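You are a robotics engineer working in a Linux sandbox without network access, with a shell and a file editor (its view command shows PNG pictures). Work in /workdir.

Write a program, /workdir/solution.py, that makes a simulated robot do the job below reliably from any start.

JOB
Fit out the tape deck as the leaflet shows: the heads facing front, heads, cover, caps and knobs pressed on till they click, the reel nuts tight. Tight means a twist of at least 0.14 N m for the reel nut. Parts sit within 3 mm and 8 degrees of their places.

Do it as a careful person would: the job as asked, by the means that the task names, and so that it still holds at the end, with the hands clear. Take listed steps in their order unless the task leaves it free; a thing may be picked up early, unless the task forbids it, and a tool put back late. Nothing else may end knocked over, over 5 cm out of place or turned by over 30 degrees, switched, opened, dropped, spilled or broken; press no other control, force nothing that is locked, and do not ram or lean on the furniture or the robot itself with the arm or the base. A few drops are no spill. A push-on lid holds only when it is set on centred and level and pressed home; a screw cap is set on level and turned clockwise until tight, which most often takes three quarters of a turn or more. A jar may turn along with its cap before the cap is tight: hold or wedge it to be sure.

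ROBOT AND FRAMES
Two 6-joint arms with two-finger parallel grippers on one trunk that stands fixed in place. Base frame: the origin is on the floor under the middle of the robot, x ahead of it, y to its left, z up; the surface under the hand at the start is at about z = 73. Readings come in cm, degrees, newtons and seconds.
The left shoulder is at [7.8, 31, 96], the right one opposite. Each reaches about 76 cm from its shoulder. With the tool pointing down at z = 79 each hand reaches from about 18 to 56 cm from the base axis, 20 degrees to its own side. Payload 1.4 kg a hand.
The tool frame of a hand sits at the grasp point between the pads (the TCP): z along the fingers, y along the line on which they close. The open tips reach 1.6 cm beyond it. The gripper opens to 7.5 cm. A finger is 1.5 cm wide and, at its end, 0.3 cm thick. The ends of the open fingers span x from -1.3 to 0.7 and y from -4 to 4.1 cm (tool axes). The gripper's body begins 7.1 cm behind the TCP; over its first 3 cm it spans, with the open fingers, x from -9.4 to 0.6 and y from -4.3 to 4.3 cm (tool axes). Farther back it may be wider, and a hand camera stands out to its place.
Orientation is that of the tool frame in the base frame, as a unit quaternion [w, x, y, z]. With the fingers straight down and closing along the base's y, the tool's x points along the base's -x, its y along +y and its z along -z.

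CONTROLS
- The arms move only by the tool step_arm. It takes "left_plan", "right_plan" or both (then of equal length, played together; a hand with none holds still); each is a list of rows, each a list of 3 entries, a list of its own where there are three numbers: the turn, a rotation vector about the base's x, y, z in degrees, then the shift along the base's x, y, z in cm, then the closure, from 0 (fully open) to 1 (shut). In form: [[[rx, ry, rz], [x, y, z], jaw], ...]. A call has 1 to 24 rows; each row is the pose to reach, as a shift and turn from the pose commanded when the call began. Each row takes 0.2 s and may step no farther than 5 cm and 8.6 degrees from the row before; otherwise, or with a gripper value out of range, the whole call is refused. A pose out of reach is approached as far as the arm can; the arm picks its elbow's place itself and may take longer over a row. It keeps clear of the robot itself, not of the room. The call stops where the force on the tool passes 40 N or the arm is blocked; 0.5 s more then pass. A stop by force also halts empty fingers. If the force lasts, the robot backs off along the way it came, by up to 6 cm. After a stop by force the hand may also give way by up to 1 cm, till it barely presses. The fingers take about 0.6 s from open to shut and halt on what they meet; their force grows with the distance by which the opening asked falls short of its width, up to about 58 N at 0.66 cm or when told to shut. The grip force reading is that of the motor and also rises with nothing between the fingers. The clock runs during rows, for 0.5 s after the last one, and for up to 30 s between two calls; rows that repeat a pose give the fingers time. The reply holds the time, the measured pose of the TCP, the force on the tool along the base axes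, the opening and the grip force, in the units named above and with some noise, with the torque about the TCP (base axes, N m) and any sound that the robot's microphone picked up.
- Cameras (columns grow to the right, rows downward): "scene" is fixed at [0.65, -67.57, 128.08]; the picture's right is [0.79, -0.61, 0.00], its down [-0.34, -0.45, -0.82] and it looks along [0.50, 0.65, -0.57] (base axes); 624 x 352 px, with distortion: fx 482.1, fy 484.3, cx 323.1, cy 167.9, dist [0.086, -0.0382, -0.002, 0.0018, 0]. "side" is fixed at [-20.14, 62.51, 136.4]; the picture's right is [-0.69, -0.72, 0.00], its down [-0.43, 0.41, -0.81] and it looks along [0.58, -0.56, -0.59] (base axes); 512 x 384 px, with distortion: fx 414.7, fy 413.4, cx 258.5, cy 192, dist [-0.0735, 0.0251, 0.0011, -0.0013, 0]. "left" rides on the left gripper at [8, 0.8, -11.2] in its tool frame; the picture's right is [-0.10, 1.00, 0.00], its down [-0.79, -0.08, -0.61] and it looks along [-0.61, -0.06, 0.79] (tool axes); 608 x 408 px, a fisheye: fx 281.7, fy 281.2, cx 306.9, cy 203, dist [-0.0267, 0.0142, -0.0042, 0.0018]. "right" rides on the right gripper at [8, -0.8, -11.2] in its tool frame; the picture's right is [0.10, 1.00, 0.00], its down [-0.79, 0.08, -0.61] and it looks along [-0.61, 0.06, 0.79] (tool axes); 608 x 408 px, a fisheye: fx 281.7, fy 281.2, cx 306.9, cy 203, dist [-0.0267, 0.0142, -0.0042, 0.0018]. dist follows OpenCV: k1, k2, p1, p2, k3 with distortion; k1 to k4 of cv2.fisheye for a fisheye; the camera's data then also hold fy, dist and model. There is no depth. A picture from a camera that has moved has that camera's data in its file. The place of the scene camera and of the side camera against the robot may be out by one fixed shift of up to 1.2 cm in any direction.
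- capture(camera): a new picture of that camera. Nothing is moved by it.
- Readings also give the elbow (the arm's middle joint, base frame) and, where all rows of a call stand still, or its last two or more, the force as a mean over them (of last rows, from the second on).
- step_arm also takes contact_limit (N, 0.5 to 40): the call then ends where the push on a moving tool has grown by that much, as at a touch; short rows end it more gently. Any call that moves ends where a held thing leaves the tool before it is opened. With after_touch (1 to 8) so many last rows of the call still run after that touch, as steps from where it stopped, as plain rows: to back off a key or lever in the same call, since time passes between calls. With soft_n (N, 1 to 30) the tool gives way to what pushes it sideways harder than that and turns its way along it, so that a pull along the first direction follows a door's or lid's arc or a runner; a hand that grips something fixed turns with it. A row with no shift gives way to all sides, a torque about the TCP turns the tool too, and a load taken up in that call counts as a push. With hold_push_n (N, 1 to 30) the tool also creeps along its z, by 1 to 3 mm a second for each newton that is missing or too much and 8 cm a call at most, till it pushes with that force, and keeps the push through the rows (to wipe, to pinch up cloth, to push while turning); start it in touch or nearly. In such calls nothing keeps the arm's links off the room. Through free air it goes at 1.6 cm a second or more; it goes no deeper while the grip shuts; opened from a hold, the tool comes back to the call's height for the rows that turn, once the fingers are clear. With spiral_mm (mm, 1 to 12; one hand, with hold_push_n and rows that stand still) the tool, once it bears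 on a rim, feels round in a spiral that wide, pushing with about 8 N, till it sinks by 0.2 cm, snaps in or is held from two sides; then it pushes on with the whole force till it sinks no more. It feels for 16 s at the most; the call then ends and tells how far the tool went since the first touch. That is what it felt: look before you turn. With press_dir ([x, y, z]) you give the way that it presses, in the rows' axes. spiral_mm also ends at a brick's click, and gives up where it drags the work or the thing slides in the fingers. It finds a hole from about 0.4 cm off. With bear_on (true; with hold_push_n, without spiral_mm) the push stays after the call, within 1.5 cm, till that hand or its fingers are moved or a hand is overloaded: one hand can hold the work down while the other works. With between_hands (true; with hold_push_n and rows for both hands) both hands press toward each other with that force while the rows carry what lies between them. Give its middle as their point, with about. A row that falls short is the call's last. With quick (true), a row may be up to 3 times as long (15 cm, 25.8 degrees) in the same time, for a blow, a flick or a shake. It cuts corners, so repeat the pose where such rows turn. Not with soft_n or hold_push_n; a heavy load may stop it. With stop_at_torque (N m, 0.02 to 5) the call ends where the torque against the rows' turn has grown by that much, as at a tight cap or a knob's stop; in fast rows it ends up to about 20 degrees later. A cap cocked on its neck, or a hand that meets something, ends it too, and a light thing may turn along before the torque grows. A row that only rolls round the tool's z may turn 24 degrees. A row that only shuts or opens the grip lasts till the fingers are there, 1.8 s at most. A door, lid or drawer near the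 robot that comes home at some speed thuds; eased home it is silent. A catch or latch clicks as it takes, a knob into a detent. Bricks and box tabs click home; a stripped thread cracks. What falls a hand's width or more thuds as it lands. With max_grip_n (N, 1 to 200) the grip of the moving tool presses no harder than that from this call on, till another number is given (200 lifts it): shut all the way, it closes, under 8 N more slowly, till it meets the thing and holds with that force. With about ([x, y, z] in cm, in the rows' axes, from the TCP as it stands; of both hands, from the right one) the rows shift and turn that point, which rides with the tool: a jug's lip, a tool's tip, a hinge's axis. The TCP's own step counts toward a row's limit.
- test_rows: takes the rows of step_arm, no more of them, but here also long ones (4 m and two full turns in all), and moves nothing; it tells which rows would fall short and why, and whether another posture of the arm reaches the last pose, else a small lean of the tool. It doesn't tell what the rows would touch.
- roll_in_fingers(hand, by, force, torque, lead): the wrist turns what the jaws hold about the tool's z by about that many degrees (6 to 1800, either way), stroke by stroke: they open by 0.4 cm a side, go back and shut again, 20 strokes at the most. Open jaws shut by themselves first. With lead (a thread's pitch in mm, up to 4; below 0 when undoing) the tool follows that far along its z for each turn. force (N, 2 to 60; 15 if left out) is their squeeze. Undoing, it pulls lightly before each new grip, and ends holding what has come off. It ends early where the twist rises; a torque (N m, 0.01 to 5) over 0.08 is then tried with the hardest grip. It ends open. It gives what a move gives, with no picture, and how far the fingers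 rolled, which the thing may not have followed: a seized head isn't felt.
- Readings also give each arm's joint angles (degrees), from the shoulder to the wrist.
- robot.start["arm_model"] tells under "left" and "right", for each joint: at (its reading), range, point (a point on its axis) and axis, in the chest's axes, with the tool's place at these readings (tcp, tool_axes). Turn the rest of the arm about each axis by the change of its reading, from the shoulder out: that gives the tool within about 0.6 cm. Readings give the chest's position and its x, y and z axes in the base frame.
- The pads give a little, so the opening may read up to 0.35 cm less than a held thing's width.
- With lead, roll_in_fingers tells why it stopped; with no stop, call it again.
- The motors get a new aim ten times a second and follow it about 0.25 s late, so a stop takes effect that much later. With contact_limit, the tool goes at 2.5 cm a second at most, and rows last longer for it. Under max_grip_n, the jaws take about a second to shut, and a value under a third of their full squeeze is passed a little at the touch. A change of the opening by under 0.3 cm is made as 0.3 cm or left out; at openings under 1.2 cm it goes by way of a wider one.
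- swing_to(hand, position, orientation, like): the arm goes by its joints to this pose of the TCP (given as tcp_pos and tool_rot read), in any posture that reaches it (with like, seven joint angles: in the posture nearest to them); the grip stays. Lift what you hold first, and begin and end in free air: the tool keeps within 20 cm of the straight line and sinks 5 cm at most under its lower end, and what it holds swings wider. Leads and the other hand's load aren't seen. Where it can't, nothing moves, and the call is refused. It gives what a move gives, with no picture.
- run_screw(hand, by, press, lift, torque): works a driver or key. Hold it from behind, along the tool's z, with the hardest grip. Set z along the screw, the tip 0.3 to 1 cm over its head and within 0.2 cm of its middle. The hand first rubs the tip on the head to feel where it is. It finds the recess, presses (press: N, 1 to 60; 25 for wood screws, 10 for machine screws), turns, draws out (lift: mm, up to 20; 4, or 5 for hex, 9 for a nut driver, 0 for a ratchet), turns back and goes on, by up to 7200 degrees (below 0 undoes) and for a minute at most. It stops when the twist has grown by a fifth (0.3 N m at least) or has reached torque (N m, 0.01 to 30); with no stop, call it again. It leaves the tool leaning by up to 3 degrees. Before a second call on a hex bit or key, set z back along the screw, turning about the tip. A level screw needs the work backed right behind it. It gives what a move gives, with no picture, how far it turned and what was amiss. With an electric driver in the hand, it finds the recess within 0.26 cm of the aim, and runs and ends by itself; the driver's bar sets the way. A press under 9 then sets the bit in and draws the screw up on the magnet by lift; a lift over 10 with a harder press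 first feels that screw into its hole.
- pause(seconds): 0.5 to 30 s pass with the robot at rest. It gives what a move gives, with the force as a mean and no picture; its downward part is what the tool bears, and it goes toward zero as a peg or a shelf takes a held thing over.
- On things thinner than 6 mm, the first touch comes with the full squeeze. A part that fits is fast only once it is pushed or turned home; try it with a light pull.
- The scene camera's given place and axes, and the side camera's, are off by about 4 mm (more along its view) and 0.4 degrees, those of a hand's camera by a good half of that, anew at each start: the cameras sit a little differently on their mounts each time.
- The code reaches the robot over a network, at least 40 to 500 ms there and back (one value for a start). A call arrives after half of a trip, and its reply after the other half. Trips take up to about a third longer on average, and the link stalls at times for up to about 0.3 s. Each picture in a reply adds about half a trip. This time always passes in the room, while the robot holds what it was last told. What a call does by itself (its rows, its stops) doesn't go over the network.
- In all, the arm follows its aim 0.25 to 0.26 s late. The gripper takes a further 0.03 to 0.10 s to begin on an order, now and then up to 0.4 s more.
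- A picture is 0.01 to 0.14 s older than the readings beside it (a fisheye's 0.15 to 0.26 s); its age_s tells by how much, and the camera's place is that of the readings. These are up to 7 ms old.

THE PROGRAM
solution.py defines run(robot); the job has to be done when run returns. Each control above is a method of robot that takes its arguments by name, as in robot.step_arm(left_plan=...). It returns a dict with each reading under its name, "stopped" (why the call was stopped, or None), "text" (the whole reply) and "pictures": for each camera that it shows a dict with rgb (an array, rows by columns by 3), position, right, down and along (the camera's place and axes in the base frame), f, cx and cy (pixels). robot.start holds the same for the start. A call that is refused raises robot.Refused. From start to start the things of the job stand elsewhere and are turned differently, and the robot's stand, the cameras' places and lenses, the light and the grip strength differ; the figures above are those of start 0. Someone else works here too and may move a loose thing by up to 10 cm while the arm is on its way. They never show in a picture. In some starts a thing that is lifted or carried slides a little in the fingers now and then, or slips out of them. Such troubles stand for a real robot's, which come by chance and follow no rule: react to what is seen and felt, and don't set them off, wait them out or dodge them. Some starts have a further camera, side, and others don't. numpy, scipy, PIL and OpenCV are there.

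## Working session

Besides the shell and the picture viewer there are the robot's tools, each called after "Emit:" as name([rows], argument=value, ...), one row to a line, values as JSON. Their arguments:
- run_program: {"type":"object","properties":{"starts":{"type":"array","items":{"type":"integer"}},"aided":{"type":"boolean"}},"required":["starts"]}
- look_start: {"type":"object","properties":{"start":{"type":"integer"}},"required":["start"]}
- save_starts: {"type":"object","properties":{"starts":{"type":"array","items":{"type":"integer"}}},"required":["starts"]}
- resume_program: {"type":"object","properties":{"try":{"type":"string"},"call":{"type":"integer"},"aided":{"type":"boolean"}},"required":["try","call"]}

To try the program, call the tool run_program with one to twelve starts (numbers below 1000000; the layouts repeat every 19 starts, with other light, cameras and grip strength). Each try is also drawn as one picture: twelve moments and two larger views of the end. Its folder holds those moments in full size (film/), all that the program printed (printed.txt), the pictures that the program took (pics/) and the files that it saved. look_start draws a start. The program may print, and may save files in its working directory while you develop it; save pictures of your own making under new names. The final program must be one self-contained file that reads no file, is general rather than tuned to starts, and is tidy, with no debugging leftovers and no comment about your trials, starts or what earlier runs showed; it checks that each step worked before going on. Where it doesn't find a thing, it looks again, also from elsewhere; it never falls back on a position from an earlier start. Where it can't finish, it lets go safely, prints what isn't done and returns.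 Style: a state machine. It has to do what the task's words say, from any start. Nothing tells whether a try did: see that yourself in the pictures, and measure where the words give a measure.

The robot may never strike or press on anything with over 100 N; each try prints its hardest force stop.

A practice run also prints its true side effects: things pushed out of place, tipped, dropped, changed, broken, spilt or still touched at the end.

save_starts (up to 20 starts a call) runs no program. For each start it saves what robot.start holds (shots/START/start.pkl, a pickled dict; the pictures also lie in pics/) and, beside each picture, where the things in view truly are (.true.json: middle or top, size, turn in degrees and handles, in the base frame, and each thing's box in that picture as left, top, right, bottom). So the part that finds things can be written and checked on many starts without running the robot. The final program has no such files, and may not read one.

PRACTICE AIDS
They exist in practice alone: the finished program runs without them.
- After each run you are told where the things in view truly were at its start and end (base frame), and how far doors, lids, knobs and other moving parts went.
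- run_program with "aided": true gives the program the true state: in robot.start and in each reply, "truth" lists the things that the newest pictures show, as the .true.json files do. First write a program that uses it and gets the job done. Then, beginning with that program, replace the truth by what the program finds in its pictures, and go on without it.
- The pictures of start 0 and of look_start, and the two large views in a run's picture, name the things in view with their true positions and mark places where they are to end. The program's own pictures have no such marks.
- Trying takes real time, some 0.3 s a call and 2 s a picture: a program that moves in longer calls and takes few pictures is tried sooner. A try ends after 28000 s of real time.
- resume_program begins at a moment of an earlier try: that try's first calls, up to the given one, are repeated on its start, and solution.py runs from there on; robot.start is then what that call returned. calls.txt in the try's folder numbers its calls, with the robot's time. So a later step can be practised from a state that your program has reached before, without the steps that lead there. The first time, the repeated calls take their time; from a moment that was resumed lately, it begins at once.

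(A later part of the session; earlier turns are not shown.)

```bash
cd /workdir; wc -l src/*; cat src/j_job.py
```

```text
    98 src/a_geometry.py
   104 src/b_shapes.py
    72 src/c_kinematics.py
   214 src/d_pictures.py
   203 src/e_scene.py
   257 src/f_calibration.py
   190 src/g_arm.py
   259 src/h_finding.py
   425 src/i_planning.py
   715 src/j_job.py
  2537 total


# ---------------------------------------------------------------------------------------------- the job

CLUTTER = Thing('clutter', Shape(blocks=[(*TABLE_X, *TABLE_Y, 0, 4.5)], step=50), np.eye(4))
SURVEY_PLACES = [(8, -17), (26, -11), (42, -11), (41, 5), (25, 6)]  # for the right half of the table
BEARING_POSES = [((37, 14, 103), -15, 5), ((50, 10, 100), -20, 15), ((31, 20, 100), -25, 5), ((44, 4, 102), -30, 10)]  # for the left arm
THREAD_START, PITCH = 0.78, 0.125  # of a reel nut, above its seat
TIGHTENING = [(20, 0.25), (30, 0.35)]  # grip (N) and torque (N m) to run a nut down, and to make sure of it
NUT_OPENING, STROKE_STEP = 4.4, 7.9  # cm; degrees from row to row
STEEP, FLAT = 22, 69  # degrees from the vertical; a steeper view doesn't tell a height, a flatter one not a distance
MOST_ASKEW = 14  # degrees by which a part may turn in the fingers before it is taken anew
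LEAN, SWEEP_FORCE, RUN_AWAY = (13, 6.5, 0), 7, 9
SWEEP = np.array([(-0.45, -0.35, 0), (-0.45, 0.8, 0), (0.8, 0.7, 0)])
MOST_STATES, MOST_SECONDS, MOST_SETBACKS, MOST_ATTEMPTS = 600, 2700, 9, 10


class Trouble(Exception):
    """A step went wrong."""


class Slipped(Trouble):
    """The part has left the fingers."""


class Hopeless(Trouble):
    """There is no use in trying again."""


class State(enum.Enum):
    """Each state is a method of Job, which returns the next."""
    ORIENT = 'orient'
    FIND = 'find'
    CHOOSE = 'choose'
    PLAN = 'plan'
    DRAG = 'drag'
    PICK = 'pick'
    PUT_DOWN = 'put_down'
    ENTER = 'enter'
    PRESS = 'press'
    RELEASE = 'release'
    CHECK = 'check'
    PUSH_HOME = 'push_home'
    TIGHTEN = 'tighten'
    RECOVER = 'recover'
    FINISH = 'finish'


def slant_of(arm, tool, place):
    """How far from the vertical the hand's own camera would look at a place."""
    return angle_between(apply(tool, arm.calibration.mount[:3, 3]) - place, EZ)


class Job:
    def __init__(self, robot):
        self.robot, self.bench = robot, Bench()
        self.bench.arms = [Arm(robot, side, self.bench) for side in ('left', 'right')]
        self.steps, self.seated = leaflet(), []
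        self.hints, self.searches, self.full_reel = [], 0, None
        self.seat = self.part = self.leg = self.pull = self.watcher = self.trouble = None
        self.grip = None  # the pose of the held part in the tool's frame
        self.shunned, self.setbacks, self.tries, self.tight = [], 0, 0, False
        self.attempts, self.dipped = 0, []  # with the part that is held
        self.state = State.ORIENT

    def run(self):
        for _ in range(MOST_STATES):
            note('==', self.state.name, self.seat and self.seat.name, 't', max(a.reply['time'] for a in self.bench.arms))  # dev
            if self.state is State.FINISH or max(arm.reply['time'] for arm in self.bench.arms) > MOST_SECONDS:
                break
            try:
                self.state = getattr(self, self.state.value)()
            except (Trouble, self.robot.Refused) as trouble:
                note('!! TROUBLE', repr(trouble))  # dev
                self.trouble, self.state = trouble, State.RECOVER
                self.setbacks += 1
                if self.setbacks > MOST_SETBACKS or isinstance(trouble, Hopeless):
                    break
        self.finish()

    # ------------------------------------------------------------------------------------------ moving and looking

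    @property
    def arm(self):
        return self.leg.arm

    def loose(self, kind):
        return [p for p in self.bench.parts if p.kind is kind and p not in self.seated]

    def others(self):
        return [t for t in self.bench.things if t is not self.part]

    def held(self):
        return [] if self.grip is None else [Thing(self.part.name, self.part.shape, self.arm.tool @ self.grip)]

    def travel(self, arm, tool):
        """Takes an arm to a pose through free air, with the other one parked unless it holds the part."""
        for other in self.bench.arms:
            if other is not arm and not (self.grip is not None and other is self.arm):
                self.park(other)
        self.swing(arm, tool)

    def swing(self, arm, tool):
        loaded = self.grip is not None and arm is self.arm
        if not loaded and arm.opening > (1 - arm.closure) * FULL_OPENING + 1:
            arm.play([np.zeros(6)])
        for _ in range(3):
            way = way_to(arm, tool, Thing('load', self.part.shape, self.grip) if loaded else None)
            if way is None:
                raise Trouble(f'the {arm.side} arm has no clear way')
            arm.parked = False
            arrived = arm.swing(way)
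            note('   swing', arm.side, len(way), arrived, arm.reply['stopped'], apply(arm.tool, TIP) - apply(tool, TIP))  # dev
            if loaded:
                self.feel_grip()
            if arrived or arm.miss(tool, TIP) < 1.5:
                return
            if not arm.stretched:
                break
        raise Trouble(f'the {arm.side} arm was stopped on its way')

    def park(self, arm):
        if not arm.parked:
            self.swing(arm, arm.calibration.base() @ pose((27, 38 * arm.hand_side, 97), hand_axes(0, 0)))
            arm.parked = True
        if arm is self.watcher:
            self.watcher = None

    def shift(self, arm, way, **options):
        tool = arm.tool
        return arm.move(*[pose(step) @ tool for step in way], **options)

    def view_of(self, place, distance, unlike=(), slant=20):
        """A list with a view of a place by the nearer of the arms that can get one; empty if neither can."""
        for arm in sorted(self.bench.arms, key=lambda a: length(a.foot - place) + 8 * a.parked):
            tool = viewpoint(arm, place, distance, [view.eye for view in unlike], slant=slant)
            if tool is not None:
                arm.set_opening(FULL_OPENING)
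                self.travel(arm, tool)
                return [arm.look()]
        return []

    def two_views(self, place, distance):
        views = self.view_of(place, distance)
        return views + self.view_of(place, distance, views)

    def feel_grip(self):
        if self.arm.opening < 0.9 * self.leg.grasp.width - 0.45:
            raise Slipped(f'the {self.part.name} slipped out of the fingers')

    def lose(self, part, place):
        """Forgets where a part is, and notes where to look for it first."""
        stand = stand_under(part)
        self.bench.parts = [t for t in self.bench.parts if t is not part and not (stand and t.shape is stand.shape and overlap(t, stand) > 0.3)]
        self.hints.append(np.r_[np.clip(place[:2], (-44, -15), (44, 14)), floor_heights(place, self.bench.deck) + 1])

    # ------------------------------------------------------------------------------------------ finding

    def orient(self):
        """Each arm finds the deck, and so itself."""
        for arm in self.bench.arms:
            arm.calibration.restart(np.eye(4))
            arm.move(pose((27, 38 * arm.hand_side, 97), hand_axes(0, 0)))
            arm.parked = True
        for arm in self.bench.arms:
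            for place, direction, tilt in BEARING_POSES:
                arm.calibration.restart(np.eye(4))
                arm.move(pose(np.multiply(place, (1, arm.hand_side, 1)), hand_axes(direction * arm.hand_side, tilt)))
                if arm.find_bearings():
                    break
            else:
                print('The tape deck was not found.')
                return State.FINISH
            arm.look()
            if arm is self.bench.arms[0]:
                arm.move(arm.calibration.base() @ pose((27, 38 * arm.hand_side, 97), hand_axes(0, 0)))
            else:
                arm.parked = False
        return State.FIND

    def missing(self):
        return [kind for kind in KINDS if kind is not HOLDERS and lacking(kind, self.bench.parts) > 0]

    def find(self):
        """Looks for the parts that aren't known: where they were lost, then all over the table, then again from elsewhere."""
        self.bench.unseen, views, self.searches = [CLUTTER], [], self.searches + 1
        while self.hints:
            views += self.two_views(self.hints.pop(), 25)
        self.identify(views)
        for again in range(2):
            for side in (1, -1):
                if self.missing():
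                    places = [np.array([side * x, y, 1.0]) for x, y in SURVEY_PLACES] + [np.array([side * 8, 0, 6.0])] * bool(self.leg)
                    views += [v for place in places for v in self.view_of(place, 24, views if again else ())]
                    self.identify(views if self.leg or side < 0 else [])
        self.bench.unseen = []
        return State.CHOOSE

    def identify(self, views):
        """Finds the missing parts in some views, with a closer look at those that don't show plainly."""
        if not views:
            return
        known = self.bench.things
        survey = Survey([view for view in views if view.trusted], known)
        doubtful = [part for kinds in LOOK_ALIKES for part in survey.find(kinds)]
        note('   found', [(p.name, p.centre, p.sight, round(angle_between(p.pose[:3, 2], EZ))) for p in survey.things if p not in self.bench.things and p.sight])  # dev
        note('   doubtful', [(p.name, p.centre, p.sight, round(angle_between(p.pose[:3, 2], EZ))) for p in doubtful])  # dev
        self.bench.parts, self.bench.unseen, unsure = survey.things[1:], [], []
        for part in surest(doubtful):
            outdone = sum(p.kind is part.kind and p.sight > part.sight + 0.12 for p in unsure) >= lacking(part.kind, self.bench.parts)
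            if part.kind is not HOLDERS and not outdone and not clashes(part, self.bench.things) and sum(p.kind is part.kind for p in unsure) < 3:
                close = self.two_views(part.centre, 17)
                views += close
                alike = next(kinds for kinds in LOOK_ALIKES if part.kind in kinds)
                part = surest(fit_at(kind, part.centre, close, self.bench.things) for kind in alike)[0]
                note('   closer', part.name, part.sight, part.centre, angle_between(part.pose[:3, 2], EZ))  # dev
                unsure += [] if self.admit(part, part.kind.plain) else [part]
        for part in surest(unsure):
            self.admit(part, (0.72 if self.searches < 2 else 0.6) * part.kind.plain)
        for head in [p for p in self.bench.parts if p.kind in HEADS and not self.leg and not stand_under(p)]:
            around = apply(pose((*head.centre[:2], 0.5)), circle(3.0, 0, 1.5)[:, :3])
            holder = surest(fit_at(HOLDERS, place, views, self.bench.things) for place in around if not head.centre[2] > PLATE_Z)
            note('   holder', [(h.centre, h.sight) for h in holder[:1]])  # dev
            self.bench.parts += [h for h in holder[:1] if h.sight > 0.65 and not clashes(h, [t for t in self.bench.parts if t is not head])]
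        for cover in [p for p in self.loose(COVERS) if p not in known and p.pose[2, 2] > 0.9]:
            self.face(cover, views)
        if len(self.loose(REELS)) == 2 and self.full_reel not in self.bench.parts:
            note('   tape', [(r.centre, tape_on(r, views)) for r in self.loose(REELS)])  # dev
            self.full_reel = max(self.loose(REELS), key=lambda reel: tape_on(reel, views))

    def face(self, cover, views):
        """Makes sure which side of the cover is the open one, if need be with more views of it."""
        things, more = [t for t in self.bench.things if t is not cover], []
        for _ in range(3):
            if abs(wall_seen(cover, views + more, things)) < 0.6:
                more += self.view_of(cover.centre, 22, more, 40)
        note('   wall', wall_seen(cover, views + more, things), len(more))  # dev
        if wall_seen(cover, views + more, things) < 0:
            cover.pose = cover.pose @ pose(0 * EZ, turn(EZ, 180))

    def admit(self, part, least_sight):
        """Takes a part as known if it shows well enough and there is room for it."""
        admitted = part.sight > least_sight and lacking(part.kind, self.bench.parts) > 0 and not clashes(part, self.bench.things)
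        self.bench.parts += filter(None, (part, stand_under(part))) if admitted else []
        return admitted

    def choose(self):
        """Takes the next seat in the leaflet's order, and the part for it."""
        open_seats = next(filter(None, ([seat for seat in step if not seat.done] for step in self.steps)), None)
        if not open_seats:
            return State.FINISH
        # A head that has fallen over needs the hand to lie low beside its slot, so it goes in before its neighbours.
        seat = min(open_seats, key=lambda s: not (s.kind in HEADS and any(p.pose[2, 2] < 0.9 for p in self.loose(s.kind))))
        if seat is not self.seat:
            self.seat, self.shunned, self.setbacks, self.tries, self.tight = seat, [], 0, 0, False
        seats, parts = [s for s in open_seats if s.kind is seat.kind], self.loose(seat.kind)
        if len(parts) < len(seats):
            self.count_try(2, 'was not found')
            return State.FIND
        order = min(itertools.permutations(parts), key=lambda o: sum(length(p.centre - s.pose(self.bench)[:3, 3]) ** 2 for p, s in zip(o, seats)))
        self.part = self.full_reel if len(seats) == 2 and self.full_reel in parts else order[seats.index(seat)]
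        return State.PLAN

    def plan(self):
        goal = self.seat.site(self.bench)
        self.pull = pull_for(self.bench, self.part, goal) if self.part.kind is REEL_TABLES and self.tries < 2 else None
        if self.pull is not None:
            return State.DRAG
        legs = plan(self.bench, self.part, site_of(self.part), goal, self.shunned)
        if not legs:
            self.lose(self.part, self.part.centre)
            raise Trouble(f'no way was found to take the {self.part.name}')
        self.leg = legs[0]
        return State.PICK

    # ------------------------------------------------------------------------------------------ taking and putting down

    def confirm(self, views):
        """Updates the part's pose from views, and tells whether it and the parts around are still there."""
        at, seen = track(self.part, views, self.others())
        note('   track', at[:3, 3] - self.part.pose[:3, 3], np.degrees(difference(at, self.part.pose)[3:]), seen)  # dev
        gone = [p for p in self.bench.parts if p.kind not in (None, HOLDERS) and p not in self.seated and p is not self.part
                and self.searches < 8 and views and views[0].placed and is_gone(p, views[0], self.bench.things)]
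        if seen < 0.5 * self.part.kind.plain:
            gone.append(self.part)
        else:
            self.part.pose = at
        for part in gone:
            note('   GONE', part.name, part.centre)  # dev
< truncated lines 302-473 >
...           at = refine(shape, pose(best) @ at, [view], freedom, things, expected=at)
            note('   held', resting, apply(at, self.nose) - apply(believed, self.nose), np.degrees(difference(at, believed)[3:]), support(shape, at, [view], things))  # dev
            if support(shape, at, [view], things)[0] > 0.15:
                self.grip = inverse(tool) @ (pose(EZ * (believed[2, 3] - at[2, 3])) @ at if self.watcher else at)

    def enter(self):
        """Looks at the part over its place and makes an attempt to get it onto its post or into its slot."""
        arm, seat = self.arm, self.seat
        slant = slant_of(arm, self.goal(seat.entry), seat.pose(self.bench)[:3, 3])
        among_posts = slant > FLAT + 8
        hover = self.goal(seat.entry + (3.0 if among_posts else 1.1))
        if self.attempts:
            arm.move(self.goal(seat.entry + 1.0), hover, pace=0.5, steady=True)
        else:
            self.travel(arm, hover)
        self.attempts, arm.sounds = self.attempts + 1, ''
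        if self.attempts > MOST_ATTEMPTS:
            self.shunned.append(self.leg.end.tool)
            raise Trouble(f'the {self.part.name} would not go into its place')
        self.fit_grip(arm.look(self.held()), 0.04, 0.08, 1.0)
        if self.askew() and self.part.kind is not REELS:
            raise Trouble(f'the {self.part.name} has turned in the fingers')
        if self.attempts == (1 if slant > FLAT else 4):
            self.post_watcher()
        if among_posts:
            arm.move(self.goal(seat.entry + 1.1))
        if self.watcher:
            self.sight_held()
        around = 0.11 * (self.attempts > 4) * turn(EZ, 140 * self.attempts) @ EX
        entered = self.sweep(around) if self.part.shape is HEAD else self.peck(around)
        self.feel_grip()
        if not entered and self.part.shape is not HEAD:
            self.sight_held(resting=True)
        return State.PRESS if entered else State.ENTER

    def peck(self, offset):
        """Lowers the part onto its post, rubbing it round a little if it stays on top, and tells whether it went on."""
        arm, entry = self.arm, self.seat.entry
        holes = apply(self.grip, [self.nose + x * EX for x in ((-6, 6) if self.part.kind is COVERS else (0,))])
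        arm.move(self.goal(entry + 0.7, offset), pace=0.4)
        for height in (0.4, 0.3, 0.25, 0.25):
            if not arm.move(self.goal(entry + height, offset)):
                return False
            note('   hover', self.over_seat(), np.degrees(difference(arm.tool, self.goal(0))[3:]))  # dev
            if length((apply(arm.tool, holes) - apply(self.goal(0, offset), holes))[:, :2]).max() < 0.07:
                break
        arm.move(self.goal(entry - 0.8, offset), pace=0.15)
        note('   peck', self.over_seat(), entry, arm.felt('ft_force'), arm.sounds)  # dev
        if self.over_seat()[2] > entry - 0.4:
            rub = [self.goal(entry - 0.5, offset + (0.18 + 0.012 * k) * turn(EZ, 45 * k) @ EX) for k in range(20)]
            arm.move(*rub, self.goal(entry - 0.8, offset), self.goal(entry - 0.8, offset), steady=True)
            note('   rubbed', self.over_seat(), entry, arm.felt('ft_force'), arm.sounds)  # dev
        return self.over_seat()[2] < entry - 0.4 and length(self.over_seat()[:2]) < 0.5

    def dip(self):
        """The corner of a head's blade that the hand can best hold lowest, as a way in the deck's axes, and the lean for that."""
        arm, things, rated = self.arm, obstacles(self.arm), []
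        for x, y, share in itertools.product((-1, 1), (-1, 1), (1.0, 0.75, 0.5)):
            lean = share * np.array([-y, x, 0]) * LEAN
            tools = np.array([self.goal(self.seat.entry, (x * far, y * far, 0), lean) for far in (-0.35, 0.35)])
            gap = min(clearance(arm_balls(arm, q, arm.opening), things) for q in arm.calibration.joints(tools)[0])
            cost = min(strain(arm, tools).max(), 9) + min(tightness(gap), 9 - 9 * gap) + 4 * (1 - share) + self.dipped.count((x, y))
            rated.append((cost, (x, y), lean))
        note('   dip', *min(rated, key=first))  # dev
        _, way, lean = min(rated, key=first)
        self.dipped.append(way)
        return np.array([*way, 0]), lean

    def sweep(self, offset):
        """Draws a corner of a head's blade across its slot and along it, and rights the head if the slot has caught that corner."""
        arm, entry = self.arm, self.seat.entry
        way, lean = self.dip()
        start = self.goal(entry + 0.4, offset + way * SWEEP[0], lean)
        arm.move(start, pace=0.5)
        arm.settle(start, 0.12, 2, apply(self.grip, self.nose))
        note('   start', self.over_seat())  # dev
        arm.move(*[self.pressing(self.goal(entry, offset + way * place, lean), SWEEP_FORCE) for place in SWEEP], pace=0.07)
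        note('   swept', self.over_seat(), arm.felt('ft_force'))  # dev
        if max(way * self.over_seat()) > RUN_AWAY:
            return False
        righted = self.pressing(self.goal(entry, offset + 0.55 * way * SWEEP[-1]), SWEEP_FORCE)
        arm.move(righted, self.pressing(self.goal(entry - 0.3, offset), 9), pace=0.2, steady=True)
        note('   righted', self.over_seat(), np.degrees(difference(arm.tool, self.goal(0))[3:]), arm.felt('ft_force'), arm.sounds)  # dev
        return True

    def pressing(self, tool, force):
        return self.arm.pressing(tool, apply(tool @ self.grip, self.nose), -force * EZ)

    def press(self):
        """Lowers the part to its seat and, if it is one that clicks, presses till it does."""
        arm, seat = self.arm, self.seat
        lowest = THREAD_START - 0.25 if seat.kind is NUTS else self.leg.end.pose[2, 3] - seat.pose(self.bench)[2, 3] if seat.kind is REELS else -0.05
        if 'snap' not in arm.sounds and self.part.shape is not HEAD:
            arm.move(self.goal(lowest), pace=0.25, steady=True)
            note('   lowered', self.over_seat(), arm.felt('ft_force'), arm.sounds)  # dev
        for force in (14, 22, 30) if seat.clicks else ():
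            if 'snap' not in arm.sounds:
                arm.move(self.pressing(self.goal(0), force), pace=0.15, steady=True)
                note('   press', force, self.over_seat(), np.degrees(difference(arm.tool, self.goal(0))[3:]), arm.felt('ft_force'), arm.sounds, arm.reply['stopped'])  # dev
        if self.part.shape is HEAD and 'snap' not in arm.sounds:
            return State.ENTER
        if seat.clicks and not arm.reply['stopped']:
            arm.move(self.goal(0), pace=0.4, steady=True)
        return State.RELEASE

    def release(self):
        self.let_go(self.leg.end)
        return State.CHECK

    def count_try(self, most, complaint):
        self.tries += 1
        if self.tries > most:
            raise Hopeless(f'the {self.seat.name} {complaint}')

    def height_over_seat(self, most):
        """How high above its seat the part is, or None if it isn't there. If not there or higher than a most, it is looked at twice."""
        part, place, things, views = self.part, self.seat.pose(self.bench)[:3, 3], self.others(), []
        for again in (False, True):
            from_here = not again and STEEP < slant_of(self.arm, self.arm.tool, place + part.shape.high[2] * EZ) < FLAT
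            views += [self.arm.look()] if from_here else self.view_of(place, 18 + part.shape.radius, views, 40)
            seat, shifts = self.seat.pose(self.bench), np.outer(spread(-0.1, self.seat.entry + 0.2, 0.05), EZ)
            at = pose(shifts[np.argmax(support(part.shape, seat, views, things, shifts, 0.7))]) @ seat
            part.pose = refine(part.shape, at, views, freedom_of(np.diag([0.02, 0.02, 0.3]), np.diag([1.5, 1.5, 0.0])), things)
            height, seen = part.pose[2, 3] - seat[2, 3], sight(part.kind, part.pose, views, things) > 0.45 * part.kind.plain
            note('   height', part.pose[:3, 3] - seat[:3, 3], np.degrees(difference(part.pose, seat)[3:]), sight(part.kind, part.pose, views, things))  # dev
            if seen and height < most:
                break
        return height if seen else None

    def check(self):
        """Sees whether the part has stayed in its place and is all the way down."""
        seat = self.seat
        running = seat.kind is NUTS and not self.tight
        height = self.height_over_seat(THREAD_START + 0.2 if running else 0.19)
        if height is None or height > seat.entry - 0.15:
            self.lose(self.part, seat.pose(self.bench)[:3, 3])
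            raise Trouble(f'the {self.part.name} has not stayed in its place')
        if running or height > 0.19 or seat.clicks and 'snap' not in self.arm.sounds:
            return State.TIGHTEN if seat.kind is NUTS else State.PUSH_HOME
        return self.accept()

    def accept(self):
        self.part.pose, self.seat.done = self.seat.pose(self.bench), True
        self.seated.append(self.part)
        return State.CHOOSE

    def hover_over(self, arm, point, pull=0 * EX):
        """Brings the shut fingers over a point of the part's top, and returns the tool's pose that touches it."""
        tool = touch_pose(arm, self.part, point, pull)
        if tool is None:
            raise Trouble(f'the top of the {self.part.name} is out of reach')
        arm.open_to(0, max_grip_n=10)
        self.travel(arm, pose(RISE * EZ) @ tool)
        return tool

    def push_home(self):
        """Pushes with the shut fingers on a part that is in its place but not all the way down."""
        arm, part = self.arm, self.part
        self.count_try(4, 'would not go all the way down')
        beside_post = 0 if self.seat.clicks else min(0.75 * part.shape.high[0], 1.2)
        point = part.pose[:3, 3] + part.shape.high[2] * EZ + beside_post * unit((arm.foot - part.centre) * (1, 1, 0))
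        tool, travel = self.hover_over(arm, point), part.pose[2, 3] - self.seat.pose(self.bench)[2, 3]
        arm.look()
        arm.move(pose(0.4 * EZ) @ tool, pace=0.4)
        arm.move(pose(-travel * EZ) @ tool, arm.pressing(pose(-travel * EZ) @ tool, point, -(18 + 3 * self.tries if self.seat.clicks else 6) * EZ), pace=0.15)
        note('   pushed', apply(arm.tool, LOWEST_CORNERS[0]) - point, arm.felt('ft_force'), arm.sounds)  # dev
        arm.move(pose(RISE * EZ) @ tool, pace=0.4, steady=True)
        arm.open_to(FULL_OPENING)
        return State.CHECK

    # ------------------------------------------------------------------------------------------ the nuts

    def stroke(self):
        """Tool poses along the longest clockwise turn that the hand can make about the nut where it is seated."""
        arm, axis = self.arm, self.seat.pose(self.bench)[:3, 3]
        things, arcs = obstacles(arm, self.part), []
        directions = heading(axis - arm.foot) - STROKE_STEP * np.arange(-20, 21)
        for tilt in range(0, 51, 10):
            tools = np.array([pose(axis + 1.1 * EZ, hand_axes(d, tilt)) @ pose(-np.array(BITES[tilt > 20][0])) for d in directions])
            costs = np.maximum(strain(arm, tools), strain(arm, pose(2 * EZ) @ tools))
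            fine = [cost < 2.0 and clearance(arm_balls(arm, q, NUT_OPENING), things) > 0.2 for cost, q in zip(costs, arm.calibration.joints(tools)[0])]
            arcs += [[tools[k] for k in run] for ok, run in itertools.groupby(range(len(tools)), fine.__getitem__) if ok]
        arc = max(arcs, key=lambda tools: min(len(tools), MOST_ROWS), default=[])
        if len(arc) < 4:
            raise Hopeless(f'the {self.seat.name} cannot be turned')
        return np.array(arc[max(0, (len(arc) - MOST_ROWS) // 2):][:MOST_ROWS])

    def tighten(self):
        """Turns the nut with the fingers, stroke by stroke, for some turns or till it has twice stopped the hand."""
        self.count_try(9, 'would not get tight')
        arm, arc, begin, stops, turned = self.arm, self.stroke(), 0, 0, 0.0
        height = self.part.pose[2, 3] - self.seat.pose(self.bench)[2, 3]

        def at(step):
            return pose(max(0.0, height - PITCH * turned / 360) * EZ) @ arc[step]

        arm.set_opening(NUT_OPENING)
        self.travel(arm, pose(2 * EZ) @ at(0))
        arm.move(at(0), pace=0.3)
        arm.settle(at(0), 0.15, 2)
        while True:
            steps = range(begin + 1, min(len(arc), begin + 9) if stops else len(arc))
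            grip, torque = TIGHTENING[stops]
            arm.set_opening(0)
            arm.move(*map(at, steps), pace=0.55 if stops else 1.06, steady=True, wait=True, max_grip_n=grip, stop_at_torque=torque)
            reached = int(np.argmax(arc[:, :3, 1] @ arm.tool[:3, 1]))
            note('   turned', (reached - begin) * STROKE_STEP, len(steps) * STROKE_STEP, arm.opening, arm.felt('wrist_torque'), arm.felt('ft_force'), apply(arm.tool, TIP) - apply(at(reached), TIP), arm.reply['stopped'], arm.sounds)  # dev
            gripped = 2.4 < arm.opening < 3.2
            stops = stops + 1 if gripped and 'torque' in (arm.reply['stopped'] or '') else 0
            turned += STROKE_STEP * max(reached - begin, 3)
            if stops == 2 or turned > 3.3 * 360 or not gripped:
                break
            begin = max(0, reached - 6) if stops else 0
            arm.set_opening(NUT_OPENING)
            arm.move(*map(at, range(reached, begin - 1, -1)[reached > 0:]), pace=1.06, steady=not arm.reply['stopped'], wait=True)
        self.tight = stops == 2
        arm.open_to(NUT_OPENING)
        self.shift(arm, [RISE * EZ], pace=0.5)
        return State.CHECK

    # ------------------------------------------------------------------------------------------ setbacks and the end

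    def recover(self):
        """Gets the hand clear, puts back what it holds, and starts the seat over."""
        if self.grip is not None:
            self.shift(self.arm, [2 * EZ], pace=0.4)
            if isinstance(self.trouble, Slipped):
                self.lose(self.part, (self.arm.tool @ self.grip)[:3, 3])
                self.grip = None
            else:
                self.attempts = 0
                return State.ENTER if self.part.kind is REELS else self.put_down(self.leg.start)
        for arm in self.bench.arms:
            if not arm.parked:
                self.shift(arm, [2 * EZ], pace=0.5)
        return State.FIND

    def finish(self):
        """Lets go, takes the hands clear and tells what isn't done."""
        actions = [lambda: self.grip is not None and self.put_down(self.leg.start)]
        actions += [functools.partial(self.park, arm) for arm in self.bench.arms if self.bench.deck]
        for action in actions:
            try:
                action()
            except (Trouble, self.robot.Refused) as trouble:
                self.trouble = trouble
        undone = [seat.name for step in self.steps for seat in step if not seat.done]
        if undone:
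            print(f'Not done: {", ".join(undone)}.', f'The last trouble: {self.trouble}.' if self.trouble else '')
        else:
            print('The tape deck is fitted out.')


def run(robot):
    Job(robot).run()
```

```bash
cd /workdir; cat src/g_arm.py; cat dev/runner.py; cat dev/sw.py dev/sw2.py
```

```text
# ---------------------------------------------------------------------------------------------- the arms

ROW_SHIFT, ROW_TURN, JOINT_STEP, MOST_ROWS = 4.6, 8.0, 12.0, 24
JOINT_STIFFNESS = np.array([300, 300, 300, 48, 48, 20])  # N m per radian


def rows_for(way):
    return max(length(way[:3]) / ROW_SHIFT, length(way[3:]) / DEGREE / ROW_TURN)


def camera_pose(picture):
    return pose(picture['position'], square_axes([picture['right'], picture['down'], picture['along']]))


def hand_axes(direction, tilt):
    """The tool's axes with the fingers closing level and pointing down, but tilted toward a heading."""
    return turn(EZ, direction) @ turn(EY, -tilt) @ np.diag([-1.0, 1.0, -1.0])


class Arm:
    """One arm with its camera. It takes and gives true poses in the world."""

    def __init__(self, robot, side, bench):
        start = robot.start
        self.robot, self.side, self.bench = robot, side, bench
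        self.closure, self.hand_side = 0.0, 1 if side == 'left' else -1
        self.sounds, self.parked = '', False
        self.note(start)
        self.aim = self.reading
        kinematics = Kinematics(start['arm_model'][side], pose(start['chest position'], square_axes(start['chest axes'])))
        self.calibration = Calibration(kinematics, inverse(self.reading) @ camera_pose(start['pictures'][side]))

    def note(self, reply):
        w, x, y, z = reply[f'{self.side}_tool_rot']
        self.reading = pose(reply[f'{self.side}_tcp_pos'], Rotation.from_quat([x, y, z, w]).as_matrix())
        self.opening, self.reply = reply[f'{self.side}_gripper_width'], reply
        self.sounds += str(reply.get('heard') or '')

    @property
    def tool(self):
        return self.calibration.tool(self.reading)

    @property
    def foot(self):
        return apply(self.calibration.base(), self.calibration.kinematics.points[0])

    @property
    def stretched(self):
        """Whether the elbow is so straight that the joints' friction may read as a collision."""
        return self.calibration.kinematics.solve(self.reading)[0][0, 2] < 35 * DEGREE

    def felt(self, name):
        """The force or the torque on the tool in the world's axes."""
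        return self.calibration.base()[:3, :3] @ self.reply[f'{self.side}_{name}']

    def pressing(self, tool, point, force):
        """The pose to aim at so that the soft joints push with a force (N) at a point while the tool stays at a pose."""
        _, points, axes = self.calibration.frames(self.calibration.joints(tool)[0][0])
        levers = cross(axes, point - points)
        give = levers @ force / 100 / JOINT_STIFFNESS
        return moved(tool, give @ levers, give @ axes, point)

    def play(self, rows, **options):
        """Plays rows of shifts and rotation vectors (radians) in the base frame."""
        plan = [[np.degrees(row[3:]).round(3).tolist(), row[:3].round(3).tolist(), float(self.closure)] for row in rows]
        self.note(self.robot.step_arm(**{f'{self.side}_plan': plan}, **options))
        return self.reply

    def follow(self, path, origin, **options):
        """Plays a path of readings, in as few calls as may be, as rows that count from an origin."""
        while path:
            rows = np.array([difference(p, origin) for p in path[:MOST_ROWS]])
            jumps = np.nonzero(length(np.diff(rows[:, 3:], axis=0)) > 8.5 * DEGREE)[0]
            count = jumps[0] + 1 if len(jumps) else len(rows)
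            reply = self.play(rows[:count], **options)
            if reply['stopped'] or 'out of reach' in reply['text']:
                self.aim = self.reading
                return False
            self.aim = origin = path[count - 1]
            path = path[count:]
        return True

    def move(self, *tools, pace=1.0, steady=False, wait=False, **options):
        """Moves in straight lines through true poses, if wanted after waiting for the fingers.

        The rows count from where the arm reads, which makes up for its lag; if steady, from where it last aimed.
        """
        path = [self.aim if steady else self.reading]
        for reading in map(self.calibration.reading, tools):
            way, last = difference(reading, path[-1]), path[-1]
            count = math.ceil(max(rows_for(way), 0.01) / pace)
            path += [moved(last, *np.split(way * (k + 1) / count, 2)) for k in range(count)]
        return self.follow(path[not wait:], path[0], **options)

    def swing(self, way):
        """Moves through sets of joint angles with each joint turning evenly between them, so that none meets its end."""
        kinematics = self.calibration.kinematics
        corners = [kinematics.solve(self.reading)[0][0], *way]
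        path = []
        for a, b in zip(corners, corners[1:]):
            fine = [kinematics.forward(a + (b - a) * f)[0] for f in np.linspace(0, 1, 17)]
            least = abs(b - a).max() / 16 / (JOINT_STEP * DEGREE) + 1e-6
            cost = np.cumsum([0] + [max(least, rows_for(difference(q, p))) for p, q in itertools.pairwise(fine)])
            shares = np.interp(np.linspace(0, cost[-1], math.ceil(cost[-1] * 1.03) + 1)[1:], cost, np.linspace(0, 1, 17))
            path += [kinematics.forward(a + (b - a) * f)[0] for f in shares]
        return self.follow(path + path[-1:], self.reading)

    def miss(self, tool, points):
        """How far the worst of some points in the tool's frame is from where a pose of the tool would have it."""
        return np.max(length(apply(self.tool, points) - apply(tool, points)))

    def settle(self, tool, tolerance, tries, points=TIP):
        """Corrects what the soft joints leave over."""
        for _ in range(tries):
            if self.miss(tool, points) > tolerance:
                self.move(tool)

    def set_opening(self, opening):
        """Sets the opening that the fingers take with the next move."""
        self.closure = float(np.clip(1 - opening / FULL_OPENING, 0, 1))

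    def open_to(self, opening, **options):
        self.set_opening(opening)
        self.play([np.zeros(6)], **options)

    def picture(self):
        """A view from where the camera is believed to be."""
        tool = self.tool
        time.sleep(0.2)  # a picture is a little older than the call that takes it
        return View(self.robot.capture(camera=self.side)['pictures'][self.side], tool @ self.calibration.mount, tool, hand_at(self.opening))

    def look(self, more=(), loaded=False):
        """A view, put in its place by the marks on mat and deck if it shows enough of them past the things and some more.

        An arm that presses on something bends, so nothing is learnt about it then.
        """
        bench, calibration = self.bench, self.calibration
        doubt = calibration.doubt(self.reading) + loaded * 4 * calibration.SCATTER
        for _ in range(2):
            view = self.picture()
            fix = locate_surely(view, doubt, bench.things + list(more), bench.deck.pose, bench.deck_doubt)
            view.placed, view.trusted = fix.sound(), fix.sound() or fix.on_mat[1] + fix.on_deck[1] < 60
            if view.trusted:
                break
        note('   look', self.side, view.placed, fix.on_mat, fix.on_deck, difference(fix.camera @ inverse(calibration.mount) @ pose(TIP), view.tool @ pose(TIP))[:3])  # dev
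        if view.placed:
            view.camera, view.tool = fix.camera, fix.camera @ inverse(calibration.mount)
            bench.deck.pose, bench.deck_doubt = fix.deck, fix.deck_doubt + DECK_DRIFT
            if not loaded:
                calibration.learn(self.reading, fix.camera, fix.information)
        balance(view, bench.things + list(more))
        return view

    def find_bearings(self):
        """Finds the camera's mount, the deck and, for the first arm, the mat, from where the open hand is."""
        bench, calibration = self.bench, self.calibration
        calibration.restart(np.eye(4))
        view = self.picture()
        mount, share = fit_mount(view, calibration.mount, self.opening)
        if share > 0.7:
            calibration.mount, view.camera = mount, view.tool @ mount
        fix = find_deck(view, calibration.doubt(self.reading))
        if fix is None:
            return False
        if bench.deck is None:
            view.camera, view.tool = fix.camera, fix.camera @ inverse(calibration.mount)
            bench.deck = Thing('deck', DECK, inverse(find_mat(view, fix.deck)) @ fix.deck)
        stand = bench.deck.pose @ inverse(fix.deck)
        turned = np.kron(np.eye(2), stand[:3, :3])
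        calibration.restart(stand)
        calibration.learn(self.reading, stand @ fix.camera, turned @ fix.information @ turned.T)
        return True


DECK_DRIFT = np.diag([0.02, 0.02, 0.03 * DEGREE]) ** 2


class Bench:
    """What is known of the things on the table."""

    def __init__(self):
        self.deck, self.deck_doubt = None, np.diag([0.2, 0.2, 0.5 * DEGREE]) ** 2
        self.parts, self.arms = [], []
        self.unseen = []  # where there may be things that aren't known yet

    @property
    def things(self):
        return [self.deck] + self.parts
"""dev runner: loads src/* as module sol, logs notes, checkpoints the job at each state"""
import sys,os,types,pickle,time,traceback,io,glob,shutil
sys.path.insert(0,'/workdir/dev')
import lib
def module(note=None):
    m=types.ModuleType('sol'); sys.modules['sol']=m
    if note: m.note=note
    lib.load(m.__dict__); m.np.set_printoptions(suppress=True,precision=2,linewidth=250,legacy='1.25')
    return m
def constants(m):
    c={k:v for k,v in vars(m).items() if isinstance(v,(m.Kind,m.Body,m.Thing))}
    c.update({f'HEADS{k}':h for k,h in enumerate(m.HEADS)}); return c
def dumps(m,job,extra):
    ids={id(v):k for k,v in constants(m).items()}; ids[id(job.robot)]='robot'
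    f=io.BytesIO(); p=pickle.Pickler(f); p.persistent_id=lambda o:ids.get(id(o)); p.dump((job,extra)); return f.getvalue()
def loads(m,data,robot):
    c=constants(m); c['robot']=robot
    u=pickle.Unpickler(io.BytesIO(data)); u.persistent_load=c.__getitem__; return u.load()
def checkpoints(run):
    out=[]
    with open(f'/workdir/runs/{run}/states.pkl','rb') as f:
        while True:
            try: out.append(pickle.load(f))
            except (EOFError,pickle.UnpicklingError): return out
def fmt(a):
    import numpy as np
    if isinstance(a,(float,np.floating)): return '%.2f'%a
    if isinstance(a,(list,tuple)): return '('+' '.join(map(fmt,a))+')'
    if isinstance(a,np.ndarray) and a.ndim==1: return '['+' '.join(('%.2f'%x).replace('0.','.',1) if abs(x)<1 and a.dtype.kind=='f' else '%.1f'%x if a.dtype.kind=='f' else str(x) for x in a)+']'
    return str(a)
def main(robot,steps=None,seconds=3600,resume=None,patch=None):
    lib.watchdog(seconds); robot=lib.Recorder(robot); log=open('log.txt','w'); T0=time.time(); C0=time.process_time()
    def note(*a): print('%4d'%robot.n,*map(fmt,a),file=log,flush=True)
    m=module(note); states=open('states.pkl','wb')
    open('source.py','w').write(''.join(open(f).read() for f in sorted(glob.glob('/workdir/src/[a-z]_*.py'))))
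    if patch: patch(m)
    if resume:
        n,name,data=[c for c in checkpoints(resume[0]) if c[0]==resume[1]][resume[2] if len(resume)>2 else -1]
        job,_=loads(m,data,robot); job.state=m.State[name]; robot.n=n
    else:
        job=m.Job(robot)
        if steps is not None: job.steps=steps(job.steps)
    for s in m.State:
        def wrap(f,s=s):
            def g(self,*a):
                if not a: pickle.dump((robot.n,s.name,dumps(m,self,None)),states); states.flush()
                return f(self,*a)
            return g
        setattr(m.Job,s.value,wrap(getattr(m.Job,s.value)))
    try: job.run()
    except Exception: traceback.print_exc(file=sys.stdout); traceback.print_exc(file=log)
    print('real %.0f cpu %.0f calls %d'%(time.time()-T0,time.process_time()-C0,robot.n))
def number(): return int(os.getcwd().split('start')[-1].split('_')[0])
import re,sys,numpy as np
def vec(s): return [np.array([float(x) for x in v.split()]) for v in re.findall(r'\[([^\]]*)\]',s)]
def load(run):
    A=[];plan=''
    for l in open(f'/workdir/runs/{run}/log.txt'):
        w=l.split()
        if len(w)<2: continue
        if w[1]=='plan': plan=l.strip()
        if w[1]=='variant': A.append(dict(v=int(w[2]),plan=plan))
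        if A and w[1]=='dip': A[-1]['way']=np.array([int(x) for x in re.search(r'\((.*?)\)',l).group(1).split()]); A[-1]['lean']=vec(l)[0]
        if A and w[1] in('start','swept','righted'): A[-1][w[1]]=vec(l); A[-1]['snap']='snap' in l; A[-1]['n']=int(w[0])
    return A
if __name__=='__main__':
  for s in sys.argv[1:]:
    A=load('019_start'+s); print(s,A[-1]['plan'][-60:])
    for v in range(4):
        print('  v%d'%v,' | '.join('%+d%+d %2.0f S%5.2f%5.2f%5.2f R%5.2f%s'%(*a['way'],abs(a['lean'][0]),*(a['swept'][0][:2]*a['way']),a['swept'][0][2],a['righted'][0][2],'*'*a['snap']) for a in A if a['v']==v and 'righted' in a).replace('0.','.'))
from dv import *
import sw,pickle
m.note=lambda *a:None
out={}
for s in sys.argv[2:]:
    run='019_start'+s; A=sw.load(run); C={c[0]:c for c in runner.checkpoints(run) if c[1]=='ENTER'}; r=Replay(run,0)
    for a in A:
        n=a['n']+1
        if n not in C: continue
        job,_=runner.loads(m,C[n][2],r); r.n=n-1; arm=job.arm
        try:
            if job.watcher:
                hand=[Thing('hand',hand_at(arm.opening,True),arm.tool)]; v=job.watcher.look(job.held()+hand); th=job.others()+hand; seat=job.seat.pose(job.bench)
                zs=spread(0,.8,.05); sc=support(HEAD,seat,[v],th,np.outer(zs,EZ),.7)
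                at=arm.tool@job.grip; at=pose(EZ*(seat[2,3]+.5-at[2,3]))@at; shifts=grid(*[spread(-0.6, 0.6, 0.06)] * 2, (0,)).reshape(-1, 3)
                b=shifts[np.argmax(support(HEAD,at,[v],th,shifts,1.)-.1*length(shifts))]
                at=refine(HEAD,pose(b)@at,[v],freedom_of(np.diag([.2,.2,.3]),np.diag([1.5,1.5,.5])),th,expected=at)
                a['V']=apply(inverse(seat)@at,job.nose)-job.nose; a['w']=True
            else:
                v=arm.look(job.held(),loaded=True); job.fit_grip(v,.04,.08); a['V']=job.over_seat(v); a['w']=False
            a['placed']=v.placed
        except AssertionError: pass
    out[s]=A
pickle.dump(out,open(sys.argv[1],'wb'))
```

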